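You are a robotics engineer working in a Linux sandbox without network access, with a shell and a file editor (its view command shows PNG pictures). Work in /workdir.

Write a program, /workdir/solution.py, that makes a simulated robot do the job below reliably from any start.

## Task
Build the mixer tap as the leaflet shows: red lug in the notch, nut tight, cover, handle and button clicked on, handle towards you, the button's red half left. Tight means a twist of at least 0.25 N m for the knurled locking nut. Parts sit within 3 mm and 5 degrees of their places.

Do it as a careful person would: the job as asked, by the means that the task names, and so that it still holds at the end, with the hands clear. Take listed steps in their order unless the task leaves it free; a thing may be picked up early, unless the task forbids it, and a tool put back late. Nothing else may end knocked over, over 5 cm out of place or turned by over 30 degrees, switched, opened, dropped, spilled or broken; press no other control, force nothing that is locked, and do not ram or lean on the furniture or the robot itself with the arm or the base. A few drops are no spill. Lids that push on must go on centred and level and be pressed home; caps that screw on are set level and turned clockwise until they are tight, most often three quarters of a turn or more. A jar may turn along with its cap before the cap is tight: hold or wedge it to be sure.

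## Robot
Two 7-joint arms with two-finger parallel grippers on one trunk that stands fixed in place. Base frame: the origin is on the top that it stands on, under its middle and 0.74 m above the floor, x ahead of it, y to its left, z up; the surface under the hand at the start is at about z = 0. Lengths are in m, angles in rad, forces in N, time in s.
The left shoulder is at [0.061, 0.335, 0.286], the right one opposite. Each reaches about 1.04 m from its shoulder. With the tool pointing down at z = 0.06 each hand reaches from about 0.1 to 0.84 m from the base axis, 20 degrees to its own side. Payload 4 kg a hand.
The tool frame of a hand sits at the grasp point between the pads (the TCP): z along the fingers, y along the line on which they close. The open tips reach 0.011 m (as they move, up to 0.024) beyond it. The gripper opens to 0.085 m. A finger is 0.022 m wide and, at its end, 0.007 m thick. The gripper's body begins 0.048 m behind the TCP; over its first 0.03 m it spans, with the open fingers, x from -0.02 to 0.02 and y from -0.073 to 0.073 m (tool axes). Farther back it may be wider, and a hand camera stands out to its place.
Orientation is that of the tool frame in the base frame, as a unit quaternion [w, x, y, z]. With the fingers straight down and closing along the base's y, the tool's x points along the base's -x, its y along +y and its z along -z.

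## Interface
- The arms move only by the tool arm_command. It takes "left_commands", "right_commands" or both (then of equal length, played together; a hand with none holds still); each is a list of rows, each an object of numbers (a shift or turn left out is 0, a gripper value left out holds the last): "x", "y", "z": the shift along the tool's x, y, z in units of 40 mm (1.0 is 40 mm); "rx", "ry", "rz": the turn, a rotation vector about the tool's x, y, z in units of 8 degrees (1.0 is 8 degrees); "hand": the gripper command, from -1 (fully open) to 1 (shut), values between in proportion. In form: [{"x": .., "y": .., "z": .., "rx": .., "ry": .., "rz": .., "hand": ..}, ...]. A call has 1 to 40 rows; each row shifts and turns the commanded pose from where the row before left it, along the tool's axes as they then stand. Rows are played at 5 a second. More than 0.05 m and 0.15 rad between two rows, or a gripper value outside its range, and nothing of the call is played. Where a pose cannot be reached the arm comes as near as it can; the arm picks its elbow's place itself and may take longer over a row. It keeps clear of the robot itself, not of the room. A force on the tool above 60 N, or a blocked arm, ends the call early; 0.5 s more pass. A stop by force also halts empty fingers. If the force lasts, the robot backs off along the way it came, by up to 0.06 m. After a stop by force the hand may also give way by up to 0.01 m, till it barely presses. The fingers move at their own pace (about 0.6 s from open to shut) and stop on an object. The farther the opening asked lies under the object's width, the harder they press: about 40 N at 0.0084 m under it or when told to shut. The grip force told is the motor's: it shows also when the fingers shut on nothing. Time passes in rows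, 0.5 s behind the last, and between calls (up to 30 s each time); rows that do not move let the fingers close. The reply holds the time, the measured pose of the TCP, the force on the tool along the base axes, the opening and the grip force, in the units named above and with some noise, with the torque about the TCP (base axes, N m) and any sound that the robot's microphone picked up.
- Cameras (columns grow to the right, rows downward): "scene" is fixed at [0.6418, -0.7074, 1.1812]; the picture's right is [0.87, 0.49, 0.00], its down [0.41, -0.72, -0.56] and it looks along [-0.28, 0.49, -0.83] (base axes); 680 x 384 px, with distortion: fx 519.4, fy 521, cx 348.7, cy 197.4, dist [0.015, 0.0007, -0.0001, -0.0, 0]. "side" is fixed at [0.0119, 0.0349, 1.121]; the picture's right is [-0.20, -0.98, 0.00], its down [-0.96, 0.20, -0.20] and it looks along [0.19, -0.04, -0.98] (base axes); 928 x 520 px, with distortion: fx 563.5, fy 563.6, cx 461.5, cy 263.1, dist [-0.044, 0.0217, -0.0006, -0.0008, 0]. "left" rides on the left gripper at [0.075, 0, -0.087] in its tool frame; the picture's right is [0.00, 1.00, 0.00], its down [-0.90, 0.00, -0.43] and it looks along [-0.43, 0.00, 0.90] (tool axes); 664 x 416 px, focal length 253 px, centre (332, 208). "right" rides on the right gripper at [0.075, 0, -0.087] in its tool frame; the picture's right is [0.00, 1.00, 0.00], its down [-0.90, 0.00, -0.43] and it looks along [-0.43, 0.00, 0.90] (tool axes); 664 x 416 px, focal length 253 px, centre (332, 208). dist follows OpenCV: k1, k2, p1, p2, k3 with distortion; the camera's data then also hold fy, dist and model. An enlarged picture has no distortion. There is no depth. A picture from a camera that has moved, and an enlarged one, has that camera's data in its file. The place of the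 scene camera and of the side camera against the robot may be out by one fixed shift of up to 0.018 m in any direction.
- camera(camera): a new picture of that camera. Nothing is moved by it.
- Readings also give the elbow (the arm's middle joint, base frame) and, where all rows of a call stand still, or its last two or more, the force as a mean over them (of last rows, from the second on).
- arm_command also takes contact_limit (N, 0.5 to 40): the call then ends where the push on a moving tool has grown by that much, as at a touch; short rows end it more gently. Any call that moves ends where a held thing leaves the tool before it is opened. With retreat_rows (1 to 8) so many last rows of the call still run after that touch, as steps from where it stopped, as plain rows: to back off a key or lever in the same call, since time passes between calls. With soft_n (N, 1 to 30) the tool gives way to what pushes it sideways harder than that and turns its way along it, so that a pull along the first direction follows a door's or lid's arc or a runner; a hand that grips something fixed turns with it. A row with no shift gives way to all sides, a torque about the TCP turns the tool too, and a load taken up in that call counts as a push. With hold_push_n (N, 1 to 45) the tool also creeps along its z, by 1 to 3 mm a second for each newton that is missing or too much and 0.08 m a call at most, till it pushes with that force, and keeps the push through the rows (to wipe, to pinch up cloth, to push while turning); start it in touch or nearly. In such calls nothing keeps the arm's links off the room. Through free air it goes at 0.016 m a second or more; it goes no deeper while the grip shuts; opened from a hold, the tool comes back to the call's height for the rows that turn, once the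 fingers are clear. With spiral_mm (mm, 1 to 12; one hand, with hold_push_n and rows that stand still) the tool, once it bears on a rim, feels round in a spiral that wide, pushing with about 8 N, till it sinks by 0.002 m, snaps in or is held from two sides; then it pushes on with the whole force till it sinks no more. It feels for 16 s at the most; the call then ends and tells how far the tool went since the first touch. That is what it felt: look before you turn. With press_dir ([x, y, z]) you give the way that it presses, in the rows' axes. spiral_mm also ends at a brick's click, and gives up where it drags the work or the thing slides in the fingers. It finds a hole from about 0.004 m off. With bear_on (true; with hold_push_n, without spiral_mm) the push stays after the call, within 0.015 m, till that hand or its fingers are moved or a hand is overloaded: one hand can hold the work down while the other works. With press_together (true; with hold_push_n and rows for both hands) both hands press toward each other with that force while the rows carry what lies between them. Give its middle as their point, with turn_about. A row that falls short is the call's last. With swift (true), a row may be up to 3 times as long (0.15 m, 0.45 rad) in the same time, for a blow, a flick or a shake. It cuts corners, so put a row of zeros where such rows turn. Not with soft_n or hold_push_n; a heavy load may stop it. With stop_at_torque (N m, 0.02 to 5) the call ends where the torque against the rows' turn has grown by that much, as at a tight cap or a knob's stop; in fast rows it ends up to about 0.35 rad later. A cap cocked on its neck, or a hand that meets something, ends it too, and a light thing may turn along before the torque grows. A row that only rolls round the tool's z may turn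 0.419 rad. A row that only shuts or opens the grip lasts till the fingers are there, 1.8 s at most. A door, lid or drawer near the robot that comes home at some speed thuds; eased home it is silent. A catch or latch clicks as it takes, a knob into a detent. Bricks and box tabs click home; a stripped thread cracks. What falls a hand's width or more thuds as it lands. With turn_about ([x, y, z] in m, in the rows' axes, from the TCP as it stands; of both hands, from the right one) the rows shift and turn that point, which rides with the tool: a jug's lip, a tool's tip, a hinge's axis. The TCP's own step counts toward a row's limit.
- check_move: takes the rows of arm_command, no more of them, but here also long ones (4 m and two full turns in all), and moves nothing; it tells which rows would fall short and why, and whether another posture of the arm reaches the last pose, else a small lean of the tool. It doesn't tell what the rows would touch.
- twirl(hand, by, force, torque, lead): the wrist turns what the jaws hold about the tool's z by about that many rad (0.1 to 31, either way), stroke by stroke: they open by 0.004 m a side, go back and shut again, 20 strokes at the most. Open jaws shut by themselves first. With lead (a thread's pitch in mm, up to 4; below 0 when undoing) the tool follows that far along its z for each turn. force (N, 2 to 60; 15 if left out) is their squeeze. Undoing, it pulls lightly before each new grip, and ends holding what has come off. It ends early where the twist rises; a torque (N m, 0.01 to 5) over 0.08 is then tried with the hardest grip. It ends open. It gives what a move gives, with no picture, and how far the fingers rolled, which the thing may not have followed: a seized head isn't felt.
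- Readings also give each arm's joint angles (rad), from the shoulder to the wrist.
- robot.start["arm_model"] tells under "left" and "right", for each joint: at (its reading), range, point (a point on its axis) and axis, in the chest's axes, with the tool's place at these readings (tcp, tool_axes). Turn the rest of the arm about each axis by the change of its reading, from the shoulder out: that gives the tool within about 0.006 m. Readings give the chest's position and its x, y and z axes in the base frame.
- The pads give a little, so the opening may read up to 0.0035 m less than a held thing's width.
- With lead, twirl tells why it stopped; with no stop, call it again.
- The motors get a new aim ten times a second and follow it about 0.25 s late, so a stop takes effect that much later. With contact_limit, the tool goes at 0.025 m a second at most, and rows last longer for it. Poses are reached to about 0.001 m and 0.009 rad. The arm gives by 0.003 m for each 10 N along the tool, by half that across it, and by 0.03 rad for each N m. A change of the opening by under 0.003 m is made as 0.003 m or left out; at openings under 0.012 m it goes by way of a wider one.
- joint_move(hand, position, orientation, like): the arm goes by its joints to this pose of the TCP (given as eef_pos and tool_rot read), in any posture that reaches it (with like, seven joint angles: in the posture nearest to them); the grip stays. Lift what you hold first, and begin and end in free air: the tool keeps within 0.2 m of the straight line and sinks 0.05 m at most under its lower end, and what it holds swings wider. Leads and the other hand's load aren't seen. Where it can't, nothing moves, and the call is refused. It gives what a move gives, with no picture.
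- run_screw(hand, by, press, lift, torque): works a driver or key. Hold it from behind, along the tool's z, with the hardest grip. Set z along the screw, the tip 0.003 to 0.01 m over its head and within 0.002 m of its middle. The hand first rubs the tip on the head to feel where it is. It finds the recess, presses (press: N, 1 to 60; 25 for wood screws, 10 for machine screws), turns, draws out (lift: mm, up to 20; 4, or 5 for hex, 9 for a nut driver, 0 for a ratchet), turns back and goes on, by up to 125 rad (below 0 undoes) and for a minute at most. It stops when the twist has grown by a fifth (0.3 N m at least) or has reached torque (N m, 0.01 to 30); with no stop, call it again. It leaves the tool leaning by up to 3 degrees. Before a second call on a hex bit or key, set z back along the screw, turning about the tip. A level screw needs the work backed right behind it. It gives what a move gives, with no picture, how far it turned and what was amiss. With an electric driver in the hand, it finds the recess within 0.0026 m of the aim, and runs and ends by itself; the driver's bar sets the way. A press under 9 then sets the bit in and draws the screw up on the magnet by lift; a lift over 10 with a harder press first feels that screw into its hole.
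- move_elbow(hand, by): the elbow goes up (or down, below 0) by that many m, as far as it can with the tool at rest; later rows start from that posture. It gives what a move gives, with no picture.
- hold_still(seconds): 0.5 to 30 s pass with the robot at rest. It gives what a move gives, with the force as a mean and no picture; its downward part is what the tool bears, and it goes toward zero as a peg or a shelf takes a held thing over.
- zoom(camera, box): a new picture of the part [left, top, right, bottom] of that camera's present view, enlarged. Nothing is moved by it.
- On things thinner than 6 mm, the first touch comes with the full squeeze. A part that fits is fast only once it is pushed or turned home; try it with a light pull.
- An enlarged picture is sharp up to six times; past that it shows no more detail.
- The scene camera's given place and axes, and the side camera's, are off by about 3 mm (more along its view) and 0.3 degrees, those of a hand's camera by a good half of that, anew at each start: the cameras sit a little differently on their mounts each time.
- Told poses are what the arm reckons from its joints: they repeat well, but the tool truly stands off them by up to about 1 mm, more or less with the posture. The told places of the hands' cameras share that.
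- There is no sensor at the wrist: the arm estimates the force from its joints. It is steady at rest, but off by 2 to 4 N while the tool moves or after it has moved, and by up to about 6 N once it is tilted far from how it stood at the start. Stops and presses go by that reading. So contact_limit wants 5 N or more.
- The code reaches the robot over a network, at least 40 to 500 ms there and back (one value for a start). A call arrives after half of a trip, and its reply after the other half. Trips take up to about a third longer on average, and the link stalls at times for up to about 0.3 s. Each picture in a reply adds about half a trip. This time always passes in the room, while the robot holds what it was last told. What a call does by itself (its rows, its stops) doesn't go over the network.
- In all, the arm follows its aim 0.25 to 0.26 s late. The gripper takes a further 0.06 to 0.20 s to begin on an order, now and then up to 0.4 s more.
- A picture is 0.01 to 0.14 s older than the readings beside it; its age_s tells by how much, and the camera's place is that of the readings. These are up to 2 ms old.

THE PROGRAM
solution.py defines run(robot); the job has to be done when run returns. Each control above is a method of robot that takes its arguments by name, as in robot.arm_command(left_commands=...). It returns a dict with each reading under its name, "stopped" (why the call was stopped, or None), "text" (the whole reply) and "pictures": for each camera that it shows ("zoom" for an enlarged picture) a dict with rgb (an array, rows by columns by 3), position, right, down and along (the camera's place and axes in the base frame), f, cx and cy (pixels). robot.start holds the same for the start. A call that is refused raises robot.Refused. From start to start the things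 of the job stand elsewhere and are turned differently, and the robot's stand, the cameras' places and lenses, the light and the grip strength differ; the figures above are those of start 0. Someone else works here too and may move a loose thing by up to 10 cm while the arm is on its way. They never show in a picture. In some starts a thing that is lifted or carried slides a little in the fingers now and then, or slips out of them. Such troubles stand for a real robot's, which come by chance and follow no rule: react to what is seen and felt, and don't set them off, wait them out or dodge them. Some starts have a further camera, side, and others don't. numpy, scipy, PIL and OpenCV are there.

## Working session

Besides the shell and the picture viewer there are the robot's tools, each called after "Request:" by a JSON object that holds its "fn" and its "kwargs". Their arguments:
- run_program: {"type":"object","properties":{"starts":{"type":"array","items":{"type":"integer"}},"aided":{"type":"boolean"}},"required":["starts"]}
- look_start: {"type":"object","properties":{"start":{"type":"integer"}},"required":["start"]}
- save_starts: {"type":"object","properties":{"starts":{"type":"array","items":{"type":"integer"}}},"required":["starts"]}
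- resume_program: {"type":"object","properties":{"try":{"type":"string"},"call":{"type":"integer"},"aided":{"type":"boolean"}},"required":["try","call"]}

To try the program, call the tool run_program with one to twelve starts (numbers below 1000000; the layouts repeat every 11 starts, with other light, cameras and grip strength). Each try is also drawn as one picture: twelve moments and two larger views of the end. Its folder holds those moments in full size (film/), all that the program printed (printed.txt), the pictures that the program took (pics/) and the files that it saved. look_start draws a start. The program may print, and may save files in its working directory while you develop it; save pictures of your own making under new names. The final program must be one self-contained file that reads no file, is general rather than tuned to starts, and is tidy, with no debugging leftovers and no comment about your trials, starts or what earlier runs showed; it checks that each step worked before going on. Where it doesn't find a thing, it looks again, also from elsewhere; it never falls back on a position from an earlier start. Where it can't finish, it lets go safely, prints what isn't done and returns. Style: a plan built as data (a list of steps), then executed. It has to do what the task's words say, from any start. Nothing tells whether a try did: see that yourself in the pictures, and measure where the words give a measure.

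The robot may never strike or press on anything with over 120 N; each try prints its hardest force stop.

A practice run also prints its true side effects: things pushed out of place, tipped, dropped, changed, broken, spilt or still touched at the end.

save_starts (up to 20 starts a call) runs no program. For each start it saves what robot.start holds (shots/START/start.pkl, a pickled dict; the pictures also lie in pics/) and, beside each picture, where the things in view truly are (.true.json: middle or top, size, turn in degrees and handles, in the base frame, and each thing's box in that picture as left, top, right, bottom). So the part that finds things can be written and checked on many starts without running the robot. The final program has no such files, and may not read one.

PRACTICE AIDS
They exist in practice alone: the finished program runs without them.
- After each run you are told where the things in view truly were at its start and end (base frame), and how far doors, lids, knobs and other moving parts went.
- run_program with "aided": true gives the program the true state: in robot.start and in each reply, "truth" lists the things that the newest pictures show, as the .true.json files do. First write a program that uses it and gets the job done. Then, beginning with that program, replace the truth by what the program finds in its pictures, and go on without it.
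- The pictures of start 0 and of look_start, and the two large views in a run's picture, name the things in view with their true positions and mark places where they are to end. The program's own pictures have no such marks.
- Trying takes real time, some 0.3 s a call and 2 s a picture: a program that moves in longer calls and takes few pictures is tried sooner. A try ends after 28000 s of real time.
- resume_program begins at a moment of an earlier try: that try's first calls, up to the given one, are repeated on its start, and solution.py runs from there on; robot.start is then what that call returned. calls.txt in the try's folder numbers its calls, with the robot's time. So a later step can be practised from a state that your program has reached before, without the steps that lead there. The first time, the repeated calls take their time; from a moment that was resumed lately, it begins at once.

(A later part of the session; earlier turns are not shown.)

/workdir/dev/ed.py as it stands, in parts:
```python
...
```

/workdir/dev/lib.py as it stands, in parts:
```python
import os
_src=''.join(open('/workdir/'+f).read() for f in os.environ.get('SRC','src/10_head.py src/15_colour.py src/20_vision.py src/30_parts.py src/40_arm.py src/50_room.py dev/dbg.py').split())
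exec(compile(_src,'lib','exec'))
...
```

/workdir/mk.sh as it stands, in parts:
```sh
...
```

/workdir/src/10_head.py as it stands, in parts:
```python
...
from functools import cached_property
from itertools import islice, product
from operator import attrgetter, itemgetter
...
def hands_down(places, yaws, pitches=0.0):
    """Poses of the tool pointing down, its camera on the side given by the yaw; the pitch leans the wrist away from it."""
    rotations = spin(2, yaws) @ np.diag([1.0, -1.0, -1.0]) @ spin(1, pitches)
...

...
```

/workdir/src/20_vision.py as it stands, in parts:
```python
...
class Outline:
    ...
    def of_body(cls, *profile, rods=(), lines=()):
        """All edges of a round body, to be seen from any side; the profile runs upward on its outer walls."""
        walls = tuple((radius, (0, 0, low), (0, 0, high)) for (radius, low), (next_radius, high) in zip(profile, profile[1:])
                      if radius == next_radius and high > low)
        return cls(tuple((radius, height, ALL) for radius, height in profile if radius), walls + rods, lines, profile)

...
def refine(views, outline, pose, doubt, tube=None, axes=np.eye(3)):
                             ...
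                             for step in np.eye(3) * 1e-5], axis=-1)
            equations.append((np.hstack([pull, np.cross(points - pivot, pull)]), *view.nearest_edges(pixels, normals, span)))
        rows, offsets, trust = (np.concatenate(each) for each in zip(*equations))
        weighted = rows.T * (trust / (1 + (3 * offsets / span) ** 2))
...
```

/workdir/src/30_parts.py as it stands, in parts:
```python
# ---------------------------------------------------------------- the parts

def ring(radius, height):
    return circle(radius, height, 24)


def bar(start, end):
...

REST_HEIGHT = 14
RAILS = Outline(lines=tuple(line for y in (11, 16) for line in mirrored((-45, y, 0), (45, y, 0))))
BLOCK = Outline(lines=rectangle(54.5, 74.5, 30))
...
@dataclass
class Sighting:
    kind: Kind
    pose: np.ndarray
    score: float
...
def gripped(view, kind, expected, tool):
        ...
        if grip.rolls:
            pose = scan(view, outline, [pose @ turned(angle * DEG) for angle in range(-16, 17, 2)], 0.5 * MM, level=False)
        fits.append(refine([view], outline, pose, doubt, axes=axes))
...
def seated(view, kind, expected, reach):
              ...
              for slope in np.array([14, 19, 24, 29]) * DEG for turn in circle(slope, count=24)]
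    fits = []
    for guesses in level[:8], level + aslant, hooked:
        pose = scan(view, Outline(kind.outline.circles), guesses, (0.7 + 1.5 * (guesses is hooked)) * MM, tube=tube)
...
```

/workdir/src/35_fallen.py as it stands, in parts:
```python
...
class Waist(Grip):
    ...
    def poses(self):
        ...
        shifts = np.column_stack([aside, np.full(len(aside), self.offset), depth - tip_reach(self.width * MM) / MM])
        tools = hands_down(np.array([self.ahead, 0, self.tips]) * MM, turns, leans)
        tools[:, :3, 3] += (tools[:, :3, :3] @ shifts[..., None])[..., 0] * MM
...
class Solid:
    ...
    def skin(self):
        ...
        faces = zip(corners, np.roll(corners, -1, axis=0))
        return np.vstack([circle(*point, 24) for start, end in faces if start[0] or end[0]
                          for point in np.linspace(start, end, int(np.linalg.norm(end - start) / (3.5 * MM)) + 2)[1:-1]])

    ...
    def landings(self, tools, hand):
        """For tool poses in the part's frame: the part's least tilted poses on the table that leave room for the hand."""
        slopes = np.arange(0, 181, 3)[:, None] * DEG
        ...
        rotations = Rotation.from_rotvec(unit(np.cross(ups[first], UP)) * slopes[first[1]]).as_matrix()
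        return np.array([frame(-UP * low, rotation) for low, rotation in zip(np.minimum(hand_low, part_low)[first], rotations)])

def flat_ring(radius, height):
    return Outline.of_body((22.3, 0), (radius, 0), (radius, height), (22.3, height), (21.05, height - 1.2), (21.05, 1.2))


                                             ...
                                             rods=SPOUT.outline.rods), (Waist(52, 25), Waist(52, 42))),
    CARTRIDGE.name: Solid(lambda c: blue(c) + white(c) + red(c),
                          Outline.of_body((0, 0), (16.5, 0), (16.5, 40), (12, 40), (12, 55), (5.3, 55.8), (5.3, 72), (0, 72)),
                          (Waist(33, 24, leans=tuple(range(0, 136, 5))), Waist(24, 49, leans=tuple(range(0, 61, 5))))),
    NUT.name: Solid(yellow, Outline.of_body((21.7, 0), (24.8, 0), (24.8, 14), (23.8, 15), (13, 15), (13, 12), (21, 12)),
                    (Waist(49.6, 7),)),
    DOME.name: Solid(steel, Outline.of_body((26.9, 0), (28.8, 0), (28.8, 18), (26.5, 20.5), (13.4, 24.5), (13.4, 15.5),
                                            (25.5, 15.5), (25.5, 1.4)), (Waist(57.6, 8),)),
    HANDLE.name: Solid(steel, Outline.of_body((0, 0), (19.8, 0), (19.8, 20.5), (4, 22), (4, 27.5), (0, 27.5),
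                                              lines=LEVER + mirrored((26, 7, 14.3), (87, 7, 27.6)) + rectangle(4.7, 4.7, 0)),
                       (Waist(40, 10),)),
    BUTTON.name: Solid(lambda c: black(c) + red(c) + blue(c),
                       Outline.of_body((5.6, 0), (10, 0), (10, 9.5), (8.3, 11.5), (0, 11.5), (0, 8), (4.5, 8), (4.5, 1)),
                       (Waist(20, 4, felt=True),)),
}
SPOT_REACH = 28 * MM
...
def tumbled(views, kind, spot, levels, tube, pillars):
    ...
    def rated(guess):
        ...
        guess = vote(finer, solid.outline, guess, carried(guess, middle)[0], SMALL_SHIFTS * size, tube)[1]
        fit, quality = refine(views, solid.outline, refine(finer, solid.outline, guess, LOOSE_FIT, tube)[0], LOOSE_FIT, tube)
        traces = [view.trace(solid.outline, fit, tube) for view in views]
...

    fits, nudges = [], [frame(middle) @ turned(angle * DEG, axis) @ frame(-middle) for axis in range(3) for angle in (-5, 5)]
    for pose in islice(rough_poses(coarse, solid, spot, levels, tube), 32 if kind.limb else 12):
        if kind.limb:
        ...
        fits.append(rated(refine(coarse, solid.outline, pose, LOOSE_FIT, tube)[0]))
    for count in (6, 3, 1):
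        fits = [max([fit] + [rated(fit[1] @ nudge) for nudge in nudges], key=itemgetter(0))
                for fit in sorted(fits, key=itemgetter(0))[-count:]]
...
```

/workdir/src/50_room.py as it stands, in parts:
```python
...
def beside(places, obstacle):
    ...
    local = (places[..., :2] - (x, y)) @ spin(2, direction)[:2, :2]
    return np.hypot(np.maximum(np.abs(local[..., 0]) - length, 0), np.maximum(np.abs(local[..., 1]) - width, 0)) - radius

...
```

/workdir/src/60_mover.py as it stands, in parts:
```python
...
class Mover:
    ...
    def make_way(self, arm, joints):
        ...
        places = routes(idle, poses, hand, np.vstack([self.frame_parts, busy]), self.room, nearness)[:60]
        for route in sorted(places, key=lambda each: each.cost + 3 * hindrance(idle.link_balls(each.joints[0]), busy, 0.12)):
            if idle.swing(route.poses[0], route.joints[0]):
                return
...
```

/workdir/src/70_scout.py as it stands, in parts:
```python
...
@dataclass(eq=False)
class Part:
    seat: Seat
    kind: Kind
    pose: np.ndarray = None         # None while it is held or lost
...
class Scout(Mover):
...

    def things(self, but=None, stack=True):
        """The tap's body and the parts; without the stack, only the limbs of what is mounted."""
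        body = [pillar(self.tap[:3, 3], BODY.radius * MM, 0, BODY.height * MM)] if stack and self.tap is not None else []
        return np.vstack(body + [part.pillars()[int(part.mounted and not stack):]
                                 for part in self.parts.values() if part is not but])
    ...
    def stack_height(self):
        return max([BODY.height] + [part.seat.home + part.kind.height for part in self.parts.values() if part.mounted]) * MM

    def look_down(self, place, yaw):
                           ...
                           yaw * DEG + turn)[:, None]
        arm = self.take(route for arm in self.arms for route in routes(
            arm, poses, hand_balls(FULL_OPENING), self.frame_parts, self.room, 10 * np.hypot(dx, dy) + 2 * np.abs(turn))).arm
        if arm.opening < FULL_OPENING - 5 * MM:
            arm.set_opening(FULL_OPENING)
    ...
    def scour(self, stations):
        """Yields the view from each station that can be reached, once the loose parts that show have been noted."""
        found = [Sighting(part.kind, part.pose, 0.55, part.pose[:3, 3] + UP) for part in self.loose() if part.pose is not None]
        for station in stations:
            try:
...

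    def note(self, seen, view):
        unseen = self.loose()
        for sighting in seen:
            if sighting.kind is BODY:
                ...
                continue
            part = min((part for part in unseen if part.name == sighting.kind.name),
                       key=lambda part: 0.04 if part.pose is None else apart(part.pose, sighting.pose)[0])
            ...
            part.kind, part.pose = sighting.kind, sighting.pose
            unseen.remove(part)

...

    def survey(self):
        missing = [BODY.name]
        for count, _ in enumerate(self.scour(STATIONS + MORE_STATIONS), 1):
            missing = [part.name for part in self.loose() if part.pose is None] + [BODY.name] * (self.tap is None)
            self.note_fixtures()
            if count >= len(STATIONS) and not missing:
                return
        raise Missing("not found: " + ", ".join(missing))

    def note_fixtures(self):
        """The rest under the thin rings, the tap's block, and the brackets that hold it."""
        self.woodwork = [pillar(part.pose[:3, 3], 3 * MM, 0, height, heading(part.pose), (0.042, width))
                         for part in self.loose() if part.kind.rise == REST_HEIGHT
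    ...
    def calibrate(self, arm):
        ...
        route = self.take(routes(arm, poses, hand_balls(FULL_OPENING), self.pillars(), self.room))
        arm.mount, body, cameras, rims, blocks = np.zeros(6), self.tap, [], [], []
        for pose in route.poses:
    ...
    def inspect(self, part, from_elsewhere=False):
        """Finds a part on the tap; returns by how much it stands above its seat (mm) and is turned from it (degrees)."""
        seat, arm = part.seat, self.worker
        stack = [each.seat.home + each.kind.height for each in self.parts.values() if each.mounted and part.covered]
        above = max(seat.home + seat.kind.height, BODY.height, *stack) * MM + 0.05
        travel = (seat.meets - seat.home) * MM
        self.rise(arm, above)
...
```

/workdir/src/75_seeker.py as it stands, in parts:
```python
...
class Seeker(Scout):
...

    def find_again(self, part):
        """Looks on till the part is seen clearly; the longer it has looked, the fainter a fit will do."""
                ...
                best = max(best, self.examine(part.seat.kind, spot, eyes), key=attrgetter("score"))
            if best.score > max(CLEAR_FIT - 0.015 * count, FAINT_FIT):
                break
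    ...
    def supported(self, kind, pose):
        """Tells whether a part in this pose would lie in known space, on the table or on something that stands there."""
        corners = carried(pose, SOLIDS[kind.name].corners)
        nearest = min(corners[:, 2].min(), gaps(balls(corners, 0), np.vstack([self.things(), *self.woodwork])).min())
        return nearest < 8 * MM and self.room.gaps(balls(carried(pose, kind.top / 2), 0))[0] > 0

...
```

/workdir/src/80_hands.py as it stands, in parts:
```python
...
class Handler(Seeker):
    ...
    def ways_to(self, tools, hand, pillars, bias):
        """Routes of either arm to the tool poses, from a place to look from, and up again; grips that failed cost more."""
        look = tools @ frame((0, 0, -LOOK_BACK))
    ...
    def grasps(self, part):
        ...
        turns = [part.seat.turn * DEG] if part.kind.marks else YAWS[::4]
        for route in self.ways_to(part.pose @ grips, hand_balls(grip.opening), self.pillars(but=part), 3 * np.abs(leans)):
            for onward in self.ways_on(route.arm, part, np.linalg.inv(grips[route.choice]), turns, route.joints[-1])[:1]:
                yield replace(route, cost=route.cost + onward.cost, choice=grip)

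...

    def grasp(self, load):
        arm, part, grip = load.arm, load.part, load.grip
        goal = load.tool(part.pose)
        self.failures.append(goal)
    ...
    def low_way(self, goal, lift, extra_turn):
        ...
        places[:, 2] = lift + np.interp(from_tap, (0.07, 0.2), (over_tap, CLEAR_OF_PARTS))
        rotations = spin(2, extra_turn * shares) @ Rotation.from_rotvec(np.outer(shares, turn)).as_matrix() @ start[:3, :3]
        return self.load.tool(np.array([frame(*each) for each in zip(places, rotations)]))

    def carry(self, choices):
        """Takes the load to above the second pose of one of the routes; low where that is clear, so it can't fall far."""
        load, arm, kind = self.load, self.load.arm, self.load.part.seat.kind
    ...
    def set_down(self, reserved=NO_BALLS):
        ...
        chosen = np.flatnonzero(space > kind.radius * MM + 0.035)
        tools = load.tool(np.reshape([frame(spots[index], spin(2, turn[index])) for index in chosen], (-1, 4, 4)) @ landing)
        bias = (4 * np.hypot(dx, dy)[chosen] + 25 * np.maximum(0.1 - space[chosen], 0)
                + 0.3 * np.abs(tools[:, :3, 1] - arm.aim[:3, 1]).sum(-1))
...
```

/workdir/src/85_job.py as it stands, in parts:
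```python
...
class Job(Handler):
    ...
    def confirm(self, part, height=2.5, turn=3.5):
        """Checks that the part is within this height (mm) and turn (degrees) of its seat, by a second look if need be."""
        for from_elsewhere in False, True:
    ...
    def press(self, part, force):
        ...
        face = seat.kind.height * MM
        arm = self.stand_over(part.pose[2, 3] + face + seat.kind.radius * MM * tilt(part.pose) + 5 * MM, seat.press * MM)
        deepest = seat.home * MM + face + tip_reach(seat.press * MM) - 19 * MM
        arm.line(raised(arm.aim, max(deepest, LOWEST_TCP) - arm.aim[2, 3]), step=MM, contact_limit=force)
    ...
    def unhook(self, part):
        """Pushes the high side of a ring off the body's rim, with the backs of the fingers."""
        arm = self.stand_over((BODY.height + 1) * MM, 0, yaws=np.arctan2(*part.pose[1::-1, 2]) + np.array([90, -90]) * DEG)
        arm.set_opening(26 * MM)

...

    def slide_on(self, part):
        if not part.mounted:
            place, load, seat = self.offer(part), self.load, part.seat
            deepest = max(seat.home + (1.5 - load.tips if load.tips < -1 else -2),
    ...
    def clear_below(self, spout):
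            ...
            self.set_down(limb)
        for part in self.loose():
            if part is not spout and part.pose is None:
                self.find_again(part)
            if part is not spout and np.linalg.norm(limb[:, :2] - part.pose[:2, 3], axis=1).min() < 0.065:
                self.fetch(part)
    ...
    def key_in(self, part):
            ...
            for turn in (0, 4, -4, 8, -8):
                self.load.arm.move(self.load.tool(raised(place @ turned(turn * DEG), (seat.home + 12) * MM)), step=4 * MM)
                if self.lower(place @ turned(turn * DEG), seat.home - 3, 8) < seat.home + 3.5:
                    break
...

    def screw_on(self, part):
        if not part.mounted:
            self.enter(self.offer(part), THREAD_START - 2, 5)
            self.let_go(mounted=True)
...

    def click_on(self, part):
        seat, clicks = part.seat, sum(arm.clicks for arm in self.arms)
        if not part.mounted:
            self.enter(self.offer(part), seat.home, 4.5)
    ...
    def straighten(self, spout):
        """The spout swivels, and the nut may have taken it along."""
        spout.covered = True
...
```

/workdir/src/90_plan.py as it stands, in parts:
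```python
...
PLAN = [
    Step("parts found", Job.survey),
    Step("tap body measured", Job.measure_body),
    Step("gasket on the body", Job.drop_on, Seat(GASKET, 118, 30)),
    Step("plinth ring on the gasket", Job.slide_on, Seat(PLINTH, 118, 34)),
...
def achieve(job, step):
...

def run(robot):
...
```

```bash
cd /workdir && cp -r src src_bak_ctx8b && cat src/[1-9]*.py > my/clean.py && python3 -m pyflakes my/clean.py; cat > dev/lint.py <<'E'
import ast,re,collections,glob
src=''.join(open(f).read() for f in sorted(glob.glob('/workdir/src/[1-9]*.py')))
tree=ast.parse(src)
loads=collections.Counter()
for n in ast.walk(tree):
    if isinstance(n,ast.Name) and isinstance(n.ctx,ast.Load): loads[n.id]+=1
    if isinstance(n,ast.Attribute) and isinstance(n.ctx,ast.Load): loads[n.attr]+=1
for n in ast.walk(tree):
    if isinstance(n,(ast.FunctionDef,ast.ClassDef)) and not loads[n.name] and not n.name.startswith('__'): print('unused def',n.name)
    if isinstance(n,ast.Attribute) and isinstance(n.ctx,ast.Store) and not loads[n.attr]: print('unused attr',n.attr)
    if isinstance(n,(ast.Import,ast.ImportFrom)):
        for a in n.names:
            if not loads[a.asname or a.name]: print('unused import',a.name)
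    if isinstance(n,ast.FunctionDef):
        st={x.id for x in ast.walk(n) if isinstance(x,ast.Name) and isinstance(x.ctx,ast.Store)}|{a.arg for a in n.args.args}
        ld={x.id for x in ast.walk(n) if isinstance(x,ast.Name) and isinstance(x.ctx,ast.Load)}
        for v in st-ld-{'_','self'}: print('unused local',n.name,v)
    if isinstance(n,(ast.FunctionDef,ast.ClassDef)) and not ast.get_docstring(n) and n.end_lineno-n.lineno>7 and n.name!='__init__': print('no doc',n.name,n.end_lineno-n.lineno)
for n in tree.body:
    if isinstance(n,ast.Assign):
        for x in ast.walk(n):
            if isinstance(x,ast.Name) and isinstance(x.ctx,ast.Store) and not loads[x.id]: print('unused const',x.id)
for f in sorted(glob.glob('/workdir/src/[1-9]*.py')):
    for i,l in enumerate(open(f),1):
        if len(l.rstrip())>120: print(f[13:],i,len(l.rstrip()))
print(len(src.splitlines()),'lines')
E
python3 dev/lint.py
```

```text
no doc Sighting 12
no doc Part 24
unused def run
no doc note 10
unused local calibrate blocks
no doc grasp 21
no doc slide_on 9
no doc screw_on 9
no doc click_on 10
10_head.py 111 123
20_vision.py 17 125
20_vision.py 215 125
30_parts.py 252 122
35_fallen.py 33 121
35_fallen.py 45 122
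35_fallen.py 53 128
35_fallen.py 57 121
35_fallen.py 69 126
35_fallen.py 76 125
35_fallen.py 79 121
35_fallen.py 129 125
35_fallen.py 138 125
50_room.py 23 121
60_mover.py 42 125
70_scout.py 65 121
70_scout.py 73 124
70_scout.py 81 125
70_scout.py 90 127
70_scout.py 211 121
75_seeker.py 89 121
80_hands.py 51 123
80_hands.py 65 122
80_hands.py 66 121
80_hands.py 147 123
80_hands.py 151 122
80_hands.py 204 124
85_job.py 45 122
85_job.py 56 121
85_job.py 77 123
85_job.py 129 122
2060 lines
python3.13: No module named pyflakes
```

```bash
cd /workdir && python3 - <<'E'
exec(open('dev/ed.py').read())
sub('src/10_head.py','''"""Poses of the tool pointing down, its camera on the side given by the yaw; the pitch leans the wrist away from it."""''','''"""Poses of the tool pointing down, its camera on the side of the yaw; the pitch leans the wrist away from it."""''')
sub('src/20_vision.py','''        walls = tuple((radius, (0, 0, low), (0, 0, high)) for (radius, low), (next_radius, high) in zip(profile, profile[1:])
                      if radius == next_radius and high > low)''','''        walls = tuple((radius, (0, 0, low), (0, 0, high))
                      for (radius, low), (next_radius, high) in pairwise(profile)
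                      if radius == next_radius and high > low)''')
sub('src/10_head.py','from itertools import islice, product','from itertools import islice, pairwise, product')
sub('src/20_vision.py','''            equations.append((np.hstack([pull, np.cross(points - pivot, pull)]), *view.nearest_edges(pixels, normals, span)))''','''            equations.append((np.hstack([pull, np.cross(points - pivot, pull)]),
                              *view.nearest_edges(pixels, normals, span)))''')
sub('src/30_parts.py','''            pose = scan(view, outline, [pose @ turned(angle * DEG) for angle in range(-16, 17, 2)], 0.5 * MM, level=False)''','''            rolled = [pose @ turned(angle * DEG) for angle in range(-16, 17, 2)]
            pose = scan(view, outline, rolled, 0.5 * MM, level=False)''')
sub('src/30_parts.py','''class Sighting:
''','''class Sighting:
    """A part as it was seen from eye."""
''')
sub('src/30_parts.py','''REST_HEIGHT = 14
RAILS''','''RAILS''')
sub('src/30_parts.py','''# ---------------------------------------------------------------- the parts

''','''# ---------------------------------------------------------------- the parts

REST_HEIGHT = 14        # of the wooden rest on which thin rings may lie


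''')
p='src/35_fallen.py'
sub(p,'''        return np.vstack([circle(*point, 24) for start, end in faces if start[0] or end[0]
                          for point in np.linspace(start, end, int(np.linalg.norm(end - start) / (3.5 * MM)) + 2)[1:-1]])''','''        rows = [np.linspace(start, end, int(np.linalg.norm(end - start) / (3.5 * MM)) + 2)[1:-1]
                for start, end in faces if start[0] or end[0]]
        return np.vstack([circle(*point, 24) for point in np.vstack(rows)])''')
sub(p,'''"""For tool poses in the part's frame: the part's least tilted poses on the table that leave room for the hand."""''','''"""For tool poses in the part's frame: its least tilted poses on the table that leave room for the hand."""''')
sub(p,'''        return np.array([frame(-UP * low, rotation) for low, rotation in zip(np.minimum(hand_low, part_low)[first], rotations)])''','''        lows = np.minimum(hand_low, part_low)[first]
        return np.array([frame(-UP * low, rotation) for low, rotation in zip(lows, rotations)])''')
sub(p,'''    return Outline.of_body((22.3, 0), (radius, 0), (radius, height), (22.3, height), (21.05, height - 1.2), (21.05, 1.2))''','''    return Outline.of_body((22.3, 0), (radius, 0), (radius, height),
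                           (22.3, height), (21.05, height - 1.2), (21.05, 1.2))''')
between(p,'''    CARTRIDGE.name: Solid''','''    BUTTON.name: Solid''','''    CARTRIDGE.name: Solid(lambda c: blue(c) + white(c) + red(c),
                          Outline.of_body((0, 0), (16.5, 0), (16.5, 40), (12, 40), (12, 55),
                                          (5.3, 55.8), (5.3, 72), (0, 72)),
                          (Waist(33, 24, leans=tuple(range(0, 136, 5))), Waist(24, 49, leans=tuple(range(0, 61, 5))))),
    NUT.name: Solid(yellow,
                    Outline.of_body((21.7, 0), (24.8, 0), (24.8, 14), (23.8, 15), (13, 15), (13, 12), (21, 12)),
                    (Waist(49.6, 7),)),
    DOME.name: Solid(steel, Outline.of_body((26.9, 0), (28.8, 0), (28.8, 18), (26.5, 20.5), (13.4, 24.5), (13.4, 15.5),
                                            (25.5, 15.5), (25.5, 1.4)), (Waist(57.6, 8),)),
    HANDLE.name: Solid(steel,
                       Outline.of_body((0, 0), (19.8, 0), (19.8, 20.5), (4, 22), (4, 27.5), (0, 27.5),
                                       lines=LEVER + mirrored((26, 7, 14.3), (87, 7, 27.6)) + rectangle(4.7, 4.7, 0)),
                       (Waist(40, 10),)),
''')
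sub(p,'''                       Outline.of_body((5.6, 0), (10, 0), (10, 9.5), (8.3, 11.5), (0, 11.5), (0, 8), (4.5, 8), (4.5, 1)),''','''                       Outline.of_body((5.6, 0), (10, 0), (10, 9.5), (8.3, 11.5),
                                       (0, 11.5), (0, 8), (4.5, 8), (4.5, 1)),''')
sub(p,'''        fit, quality = refine(views, solid.outline, refine(finer, solid.outline, guess, LOOSE_FIT, tube)[0], LOOSE_FIT, tube)''','''        guess = refine(finer, solid.outline, guess, LOOSE_FIT, tube)[0]
        fit, quality = refine(views, solid.outline, guess, LOOSE_FIT, tube)''')
sub(p,'''    fits, nudges = [], [frame(middle) @ turned(angle * DEG, axis) @ frame(-middle) for axis in range(3) for angle in (-5, 5)]
''','''    fits = []
''')
sub(p,'''    for count in (6, 3, 1):
''','''    nudges = [frame(middle) @ turned(angle * DEG, axis) @ frame(-middle) for axis in range(3) for angle in (-5, 5)]
    for count in (6, 3, 1):
''')
sub(p,"np.array([self.ahead, 0, self.tips]) * MM","UP * self.tips * MM")
sub('src/50_room.py','''    return np.hypot(np.maximum(np.abs(local[..., 0]) - length, 0), np.maximum(np.abs(local[..., 1]) - width, 0)) - radius''','''    beyond = np.maximum(np.abs(local) - (length, width), 0)
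    return np.hypot(beyond[..., 0], beyond[..., 1]) - radius''')
sub('src/60_mover.py','''        for route in sorted(places, key=lambda each: each.cost + 3 * hindrance(idle.link_balls(each.joints[0]), busy, 0.12)):
''','''        places.sort(key=lambda each: each.cost + 3 * hindrance(idle.link_balls(each.joints[0]), busy, 0.12))
        for route in places:
''')
p='src/70_scout.py'
sub(p,'''class Part:
''','''class Part:
    """What is known of one part."""
''')
sub(p,'''        body = [pillar(self.tap[:3, 3], BODY.radius * MM, 0, BODY.height * MM)] if stack and self.tap is not None else []
''','''        with_body = stack and self.tap is not None
        body = [pillar(self.tap[:3, 3], BODY.radius * MM, 0, BODY.height * MM)] if with_body else []
''')
sub(p,'''        return max([BODY.height] + [part.seat.home + part.kind.height for part in self.parts.values() if part.mounted]) * MM''','''        tops = [part.seat.home + part.kind.height for part in self.parts.values() if part.mounted]
        return max([BODY.height, *tops]) * MM''')
sub(p,'''        arm = self.take(route for arm in self.arms for route in routes(
            arm, poses, hand_balls(FULL_OPENING), self.frame_parts, self.room, 10 * np.hypot(dx, dy) + 2 * np.abs(turn))).arm
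''','''        hand, bias = hand_balls(FULL_OPENING), 10 * np.hypot(dx, dy) + 2 * np.abs(turn)
        arm = self.take(route for arm in self.arms
                        for route in routes(arm, poses, hand, self.frame_parts, self.room, bias)).arm
''')
sub(p,'''        found = [Sighting(part.kind, part.pose, 0.55, part.pose[:3, 3] + UP) for part in self.loose() if part.pose is not None]''','''        found = [Sighting(part.kind, part.pose, 0.55, part.pose[:3, 3] + UP)
                 for part in self.loose() if part.pose is not None]''')
sub(p,'''    def note(self, seen, view):
''','''    def note(self, seen, view):
        """Gives each sighting to the tap, or to the nearest loose part of its sort."""
''')
sub(p,"arm.mount, body, cameras, rims, blocks = np.zeros(6), self.tap, [], [], []","arm.mount, body, cameras, rims = np.zeros(6), self.tap, [], []")
sub(p,'''"""Finds a part on the tap; returns by how much it stands above its seat (mm) and is turned from it (degrees)."""''','''"""Finds a part on the tap; returns how far it stands above its seat (mm) and is turned from it (degrees)."""''')
sub(p,'''        stack = [each.seat.home + each.kind.height for each in self.parts.values() if each.mounted and part.covered]
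        above = max(seat.home + seat.kind.height, BODY.height, *stack) * MM + 0.05
''','''        above = (self.stack_height() if part.covered else max(seat.home + seat.kind.height, BODY.height) * MM) + 0.05
''')
sub('src/75_seeker.py','''        corners = carried(pose, SOLIDS[kind.name].corners)
        nearest = min(corners[:, 2].min(), gaps(balls(corners, 0), np.vstack([self.things(), *self.woodwork])).min())
''','''        corners = carried(pose, SOLIDS[kind.name].corners)
        nearest = min(corners[:, 2].min(), gaps(balls(corners, 0), np.vstack([self.things(), *self.woodwork])).min())
''')
sub('src/75_seeker.py','''"""Tells whether a part in this pose would lie in known space, on the table or on something that stands there."""''','''"""Tells whether a part in this pose would lie in known space, and on the table or on some known thing."""''')
p='src/80_hands.py'
sub(p,'''"""Routes of either arm to the tool poses, from a place to look from, and up again; grips that failed cost more."""''','''"""Routes of either arm by a place to look from to the tool poses, and up again; failed grips cost more."""''')
sub(p,'''        for route in self.ways_to(part.pose @ grips, hand_balls(grip.opening), self.pillars(but=part), 3 * np.abs(leans)):
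            for onward in self.ways_on(route.arm, part, np.linalg.inv(grips[route.choice]), turns, route.joints[-1])[:1]:
''','''        hand, pillars = hand_balls(grip.opening), self.pillars(but=part)
        for route in self.ways_to(part.pose @ grips, hand, pillars, 3 * np.abs(leans)):
            held = np.linalg.inv(grips[route.choice])
            for onward in self.ways_on(route.arm, part, held, turns, route.joints[-1])[:1]:
''')
sub(p,'''    def grasp(self, load):
''','''    def grasp(self, load):
        """Goes the last bit by feel, shuts the fingers on the part and lifts it."""
''')
sub(p,'''        rotations = spin(2, extra_turn * shares) @ Rotation.from_rotvec(np.outer(shares, turn)).as_matrix() @ start[:3, :3]
        return self.load.tool(np.array([frame(*each) for each in zip(places, rotations)]))''','''        turns = spin(2, extra_turn * shares) @ Rotation.from_rotvec(np.outer(shares, turn)).as_matrix()
        return self.load.tool(np.array([frame(*each) for each in zip(places, turns @ start[:3, :3])]))''')
sub(p,'''"""Takes the load to above the second pose of one of the routes; low where that is clear, so it can't fall far."""''','''"""Takes the load to above the second pose of one of the routes; if it can, low enough not to fall far."""''')
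sub(p,'''        tools = load.tool(np.reshape([frame(spots[index], spin(2, turn[index])) for index in chosen], (-1, 4, 4)) @ landing)
''','''        stands = np.reshape([frame(spots[index], spin(2, turn[index])) for index in chosen], (-1, 4, 4))
        tools = load.tool(stands @ landing)
''')
p='src/85_job.py'
sub(p,'''"""Checks that the part is within this height (mm) and turn (degrees) of its seat, by a second look if need be."""''','''"""Checks that the part is within this height (mm) and turn (degrees) of its seat; looks twice if need be."""''')
sub(p,'''        arm = self.stand_over(part.pose[2, 3] + face + seat.kind.radius * MM * tilt(part.pose) + 5 * MM, seat.press * MM)
''','''        highest = part.pose[2, 3] + face + seat.kind.radius * MM * tilt(part.pose)
        arm = self.stand_over(highest + 5 * MM, seat.press * MM)
''')
sub(p,'''        arm = self.stand_over((BODY.height + 1) * MM, 0, yaws=np.arctan2(*part.pose[1::-1, 2]) + np.array([90, -90]) * DEG)
''','''        downhill = np.arctan2(part.pose[1, 2], part.pose[0, 2])
        arm = self.stand_over((BODY.height + 1) * MM, 0, yaws=downhill + np.array([90, -90]) * DEG)
''')
sub(p,'''                self.load.arm.move(self.load.tool(raised(place @ turned(turn * DEG), (seat.home + 12) * MM)), step=4 * MM)
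                if self.lower(place @ turned(turn * DEG), seat.home - 3, 8) < seat.home + 3.5:''','''                way_in = place @ turned(turn * DEG)
                self.load.arm.move(self.load.tool(raised(way_in, (seat.home + 12) * MM)), step=4 * MM)
                if self.lower(way_in, seat.home - 3, 8) < seat.home + 3.5:''')
sub(p,'''    def slide_on(self, part):
''','''    def slide_on(self, part):
        """Leads a ring down the body as far as the hand can go with it."""
''')
sub(p,'''    def screw_on(self, part):
''','''    def screw_on(self, part):
        """Sets the nut level on the thread and turns it till it takes the torque."""
''')
sub(p,'''    def click_on(self, part):
''','''    def click_on(self, part):
        """Sets the part on, turns it to its heading and presses it till it is heard and seen to be home."""
''')
sub(p,'''"""The spout swivels, and the nut may have taken it along."""''','''"""The spout swivels: the nut may take it along, and a touch may turn it."""''')
sub('src/90_plan.py','''        except Setback as trouble:''','''        except (Setback, job.robot.Refused) as trouble:''')
sub('src/90_plan.py','''def run(robot):
''','''def run(robot):
    """Works through the plan; where a step fails for good, puts down what is held and tells what is left."""
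''')
E
python3 dev/lint.py; sed -n 1,12p src/30_parts.py
```

```text
unused def run
2093 lines
# ---------------------------------------------------------------- the parts

REST_HEIGHT = 14        # of the wooden rest on which thin rings may lie


def ring(radius, height):
    return circle(radius, height, 24)


def bar(start, end):
    return np.linspace(start, end, 24)
```

```bash
cd /workdir && python3 - <<'E'
exec(open('dev/ed.py').read())
between('src/70_scout.py','    def survey(self):','    def note_fixtures','''    def survey(self):
        """Looks from the first stations, and from more of them while the tap or a part hasn't shown."""
        for count, _ in enumerate(self.scour(STATIONS + MORE_STATIONS), 1):
            self.note_fixtures()
            if count >= len(STATIONS) and self.tap is not None and not self.unseen():
                return
        if self.tap is None:
            raise Missing(f"not found: {BODY.name}")
        for part in self.unseen():
            part.lose(self.tap[:3, 3])

''')
sub('src/70_scout.py','''    def things(self''','''    def unseen(self):
        return [part for part in self.loose() if part.pose is None]

    def things(self''')
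sub('src/70_scout.py','''        unseen = self.loose()
        for sighting''','''        waiting = self.loose()
        for sighting''')
sub('src/70_scout.py','''min((part for part in unseen if''','''min((part for part in waiting if''')
sub('src/70_scout.py','''            unseen.remove(part)''','''            waiting.remove(part)''')
sub('src/75_seeker.py','''    def find_again(self, part):''','''    def find_parts(self):
        while self.unseen():
            self.find_again(self.unseen()[0])

    def find_again(self, part):''')
sub('src/85_job.py','''        for part in self.loose():
            if part is not spout and part.pose is None:
                self.find_again(part)
            if part is not spout and np''','''        self.find_parts()
        for part in self.loose():
            if part is not spout and np''')
sub('src/90_plan.py','''    Step("parts found", Job.survey),
    Step("tap body measured", Job.measure_body),
''','''    Step("tap body found", Job.survey),
    Step("tap body measured", Job.measure_body),
    Step("all parts found", Job.find_parts),
''')
E
grep -n -A14 "def clear_below" src/85_job.py
```

```text
114:    def clear_below(self, spout):
115-        """Puts aside the parts that would be out of reach under the mounted spout."""
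116-        limb = carried_balls(spout.seat.on(self.tap), spout.kind.limb_balls)
117-        if self.load:
118-            self.set_down(limb)
119-        self.find_parts()
120-        for part in self.loose():
121-            if part is not spout and np.linalg.norm(limb[:, :2] - part.pose[:2, 3], axis=1).min() < 0.065:
122-                self.fetch(part)
123-                self.set_down(limb)
124-
125-    def key_in(self, part):
126-        """For the cartridge: where its lug lands on the rim, it is tried a little to either side."""
127-        if not part.mounted:
128-            place, seat = self.offer(part), part.seat
```

```bash
cd /workdir && cat > dev/blind.py <<'E'
_sightings=sightings;_BLIND=[True]
def sightings(view,names): return [s for s in _sightings(view,names) if not(_BLIND[0] and s.kind.name in ('button','nut'))]
STOP=3
E
./mk.sh "$(cat dev/blind.py)"
```

```text
(no output)
```

Request:
{"fn": "run_program", "kwargs": {"starts": [3]}}

```text
start 3: the program ran to its end; ended at 1038 s after 417 calls; force stops 0; side effects: none; picture: runs/062_start3/film.png
truly, at the start (base frame, m): base gasket middle [0.139, 0.23, 0.016], turned -74.0 degrees; plinth ring middle [0.397, 0.176, 0.007], turned -11.0 degrees; slide ring middle [0.163, 0.148, 0.016], turned -74.0 degrees; swivel spout middle [0.17, -0.101, 0.036], turned 37.0 degrees; slide ring middle [0.187, 0.065, 0.016], turned -74.0 degrees; valve cartridge middle [0.366, -0.124, 0.036], turned 90.0 degrees; knurled locking nut middle [0.433, 0.277, 0.008], turned 148.0 degrees; dome cover middle [0.415, -0.37, 0.012], turned -163.0 degrees; tap handle middle [0.293, -0.286, 0.017], turned -90.0 degrees; hot and cold button middle [0.393, -0.281, 0.006], turned 3.0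 degrees; tap carton middle [0.63, 0.37, 0.035], turned -86.0 degrees; mixer tap leaflet middle [0.572, -0.181, 0.133], turned -91.0 degrees; ring rest middle [0.163, 0.148, 0.007], turned -74.0 degrees
truly, at the end (base frame, m): base gasket middle [0.139, 0.23, 0.016], turned -74.0 degrees; plinth ring middle [0.397, 0.176, 0.007], turned -11.0 degrees; slide ring middle [0.163, 0.148, 0.016], turned -74.0 degrees; swivel spout middle [0.17, -0.101, 0.036], turned 37.0 degrees; slide ring middle [0.187, 0.065, 0.016], turned -74.0 degrees; valve cartridge middle [0.366, -0.124, 0.036], turned 90.0 degrees; knurled locking nut middle [0.433, 0.277, 0.008], turned 148.0 degrees; dome cover middle [0.415, -0.37, 0.012], turned -163.0 degrees; tap handle middle [0.293, -0.286, 0.017], turned -90.0 degrees; hot and cold button middle [0.393, -0.281, 0.006], turned 3.0 degrees; tap carton middle [0.63, 0.37, 0.035], turned -86.0 degrees; prop block middle [0.225, -0.423, 0.017], turned -90.0 degrees; ring rest middle [0.163, 0.148, 0.007], turned -74.0 degrees; mixer tap leaflet middle [0.572, -0.181, 0.133], turned -91.0 degrees
The tap is built.
```

```bash
cd /workdir && grep -v "^   #\|take\|_lying\|_sighted" runs/062_start3/log.txt | cut -c1-150 | tail -42
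```

```text
  examine 0.00 askew
  odd spots [[398.0, -449.0], [628.0, 70.0]]
    f021_tumbled_button q 0.17 spot [ 398. -449.    0.] xyz [ 422. -416.   48.] tilt 123 29s
  examine 0.00 askew
    f022_tumbled_button q 0.29 spot [628.  70.   0.] xyz [612.  46.  23.] tilt 50 30s
  examine 0.00 askew
    f023_tumbled_button q 0.00 spot [ 255. -100.   83.] xyz [ 276. -111.  106.] tilt 63 20s
  examine 0.00 askew
  odd spots [[523.0, 141.0], [529.0, -430.0]]
    f024_tumbled_button q 0.12 spot [523. 141.   0.] xyz [540. 175.  39.] tilt 56 24s
  examine 0.00 askew
    f025_tumbled_button q 0.37 spot [ 529. -430.    0.] xyz [ 495. -403.   25.] tilt 59 27s
  examine 0.00 askew
  odd spots [[215.0, -127.0], [200.0, -101.0]]
    f026_tumbled_button q 0.33 spot [ 215. -127.    0.] xyz [ 201. -138.   18.] tilt 86 23s
  examine 0.00 askew
    f027_tumbled_button q 0.31 spot [ 200. -101.    0.] xyz [ 173. -111.   30.] tilt 104 31s
  examine 0.00 askew
  odd spots [[-34.0, -229.0], [304.0, -178.0]]
    f028_tumbled_button q 0.41 spot [ -34. -229.    0.] xyz [ -49. -227.   25.] tilt 72 27s
  supported False
  examine 0.00 askew
    f029_tumbled_button q 0.35 spot [ 304. -178.    0.] xyz [ 311. -154.   41.] tilt 105 28s
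  examine 0.00 askew
  odd spots [[331.0, 531.0], [402.0, 531.0]]
    f030_tumbled_button q 0.34 spot [331. 531.   0.] xyz [346. 560.  26.] tilt 75 30s
  examine 0.00 askew
=== 3 gasket on the body (call 417, t 1038, real 851)
=== 4 plinth ring on the gasket (call 417, t 1038, real 851)
=== 5 lower slide ring on (call 417, t 1038, real 851)
=== 6 room made for the spout (call 417, t 1038, real 851)
=== 7 spout on (call 417, t 1038, real 851)
=== 8 upper slide ring on (call 417, t 1038, real 852)
=== 9 cartridge in, its red lug in the notch (call 417, t 1038, real 852)
=== 10 nut tight (call 417, t 1038, real 852)
=== 11 spout towards the robot (call 417, t 1038, real 852)
=== 12 dome cover clicked on (call 417, t 1038, real 852)
=== 13 handle clicked on, towards the robot (call 417, t 1038, real 852)
=== 14 button clicked on, red half left (call 417, t 1038, real 852)
=== 15 spout still towards the robot (call 417, t 1038, real 852)
=== 16 hands clear (call 417, t 1038, real 852)
!! The tap is built.
```

```bash
cd /workdir && grep "tumbled\|examine 0.[1-9]\|examine 1\|!!\|=== [0-3] " runs/062_start3/log.txt | cut -c1-130 | head -24
```

```text
=== 0 tap body found (call 0, t 0, real 0)
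=== 1 tap body measured (call 175, t 259, real 184)
=== 2 all parts found (call 203, t 305, real 201)
    f011_tumbled_nut q 0.70 spot [426. 253.   0.] xyz [433. 278.   0.] tilt 0 23s
  examine 0.81 
    f015_tumbled_button q 0.40 spot [ 214. -127.    0.] xyz [ 184. -137.   19.] tilt 107 29s
  examine 0.40 askew
    f019_tumbled_button q 0.40 spot [191. -56.   0.] xyz [158. -75.  20.] tilt 123 28s
    f020_tumbled_button q 0.33 spot [ 255. -100.   83.] xyz [228. -91. 129.] tilt 116 20s
    f021_tumbled_button q 0.17 spot [ 398. -449.    0.] xyz [ 422. -416.   48.] tilt 123 29s
    f022_tumbled_button q 0.29 spot [628.  70.   0.] xyz [612.  46.  23.] tilt 50 30s
    f023_tumbled_button q 0.00 spot [ 255. -100.   83.] xyz [ 276. -111.  106.] tilt 63 20s
    f024_tumbled_button q 0.12 spot [523. 141.   0.] xyz [540. 175.  39.] tilt 56 24s
    f025_tumbled_button q 0.37 spot [ 529. -430.    0.] xyz [ 495. -403.   25.] tilt 59 27s
    f026_tumbled_button q 0.33 spot [ 215. -127.    0.] xyz [ 201. -138.   18.] tilt 86 23s
    f027_tumbled_button q 0.31 spot [ 200. -101.    0.] xyz [ 173. -111.   30.] tilt 104 31s
    f028_tumbled_button q 0.41 spot [ -34. -229.    0.] xyz [ -49. -227.   25.] tilt 72 27s
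    f029_tumbled_button q 0.35 spot [ 304. -178.    0.] xyz [ 311. -154.   41.] tilt 105 28s
    f030_tumbled_button q 0.34 spot [331. 531.   0.] xyz [346. 560.  26.] tilt 75 30s
=== 3 gasket on the body (call 417, t 1038, real 851)
!! The tap is built.
```

```bash
cd /workdir && sed -i 's/CLEAR_FIT - 0.015 \* count/CLEAR_FIT - 0.008 * count/' src/75_seeker.py && ./mk.sh
```

```text
(no output)
```

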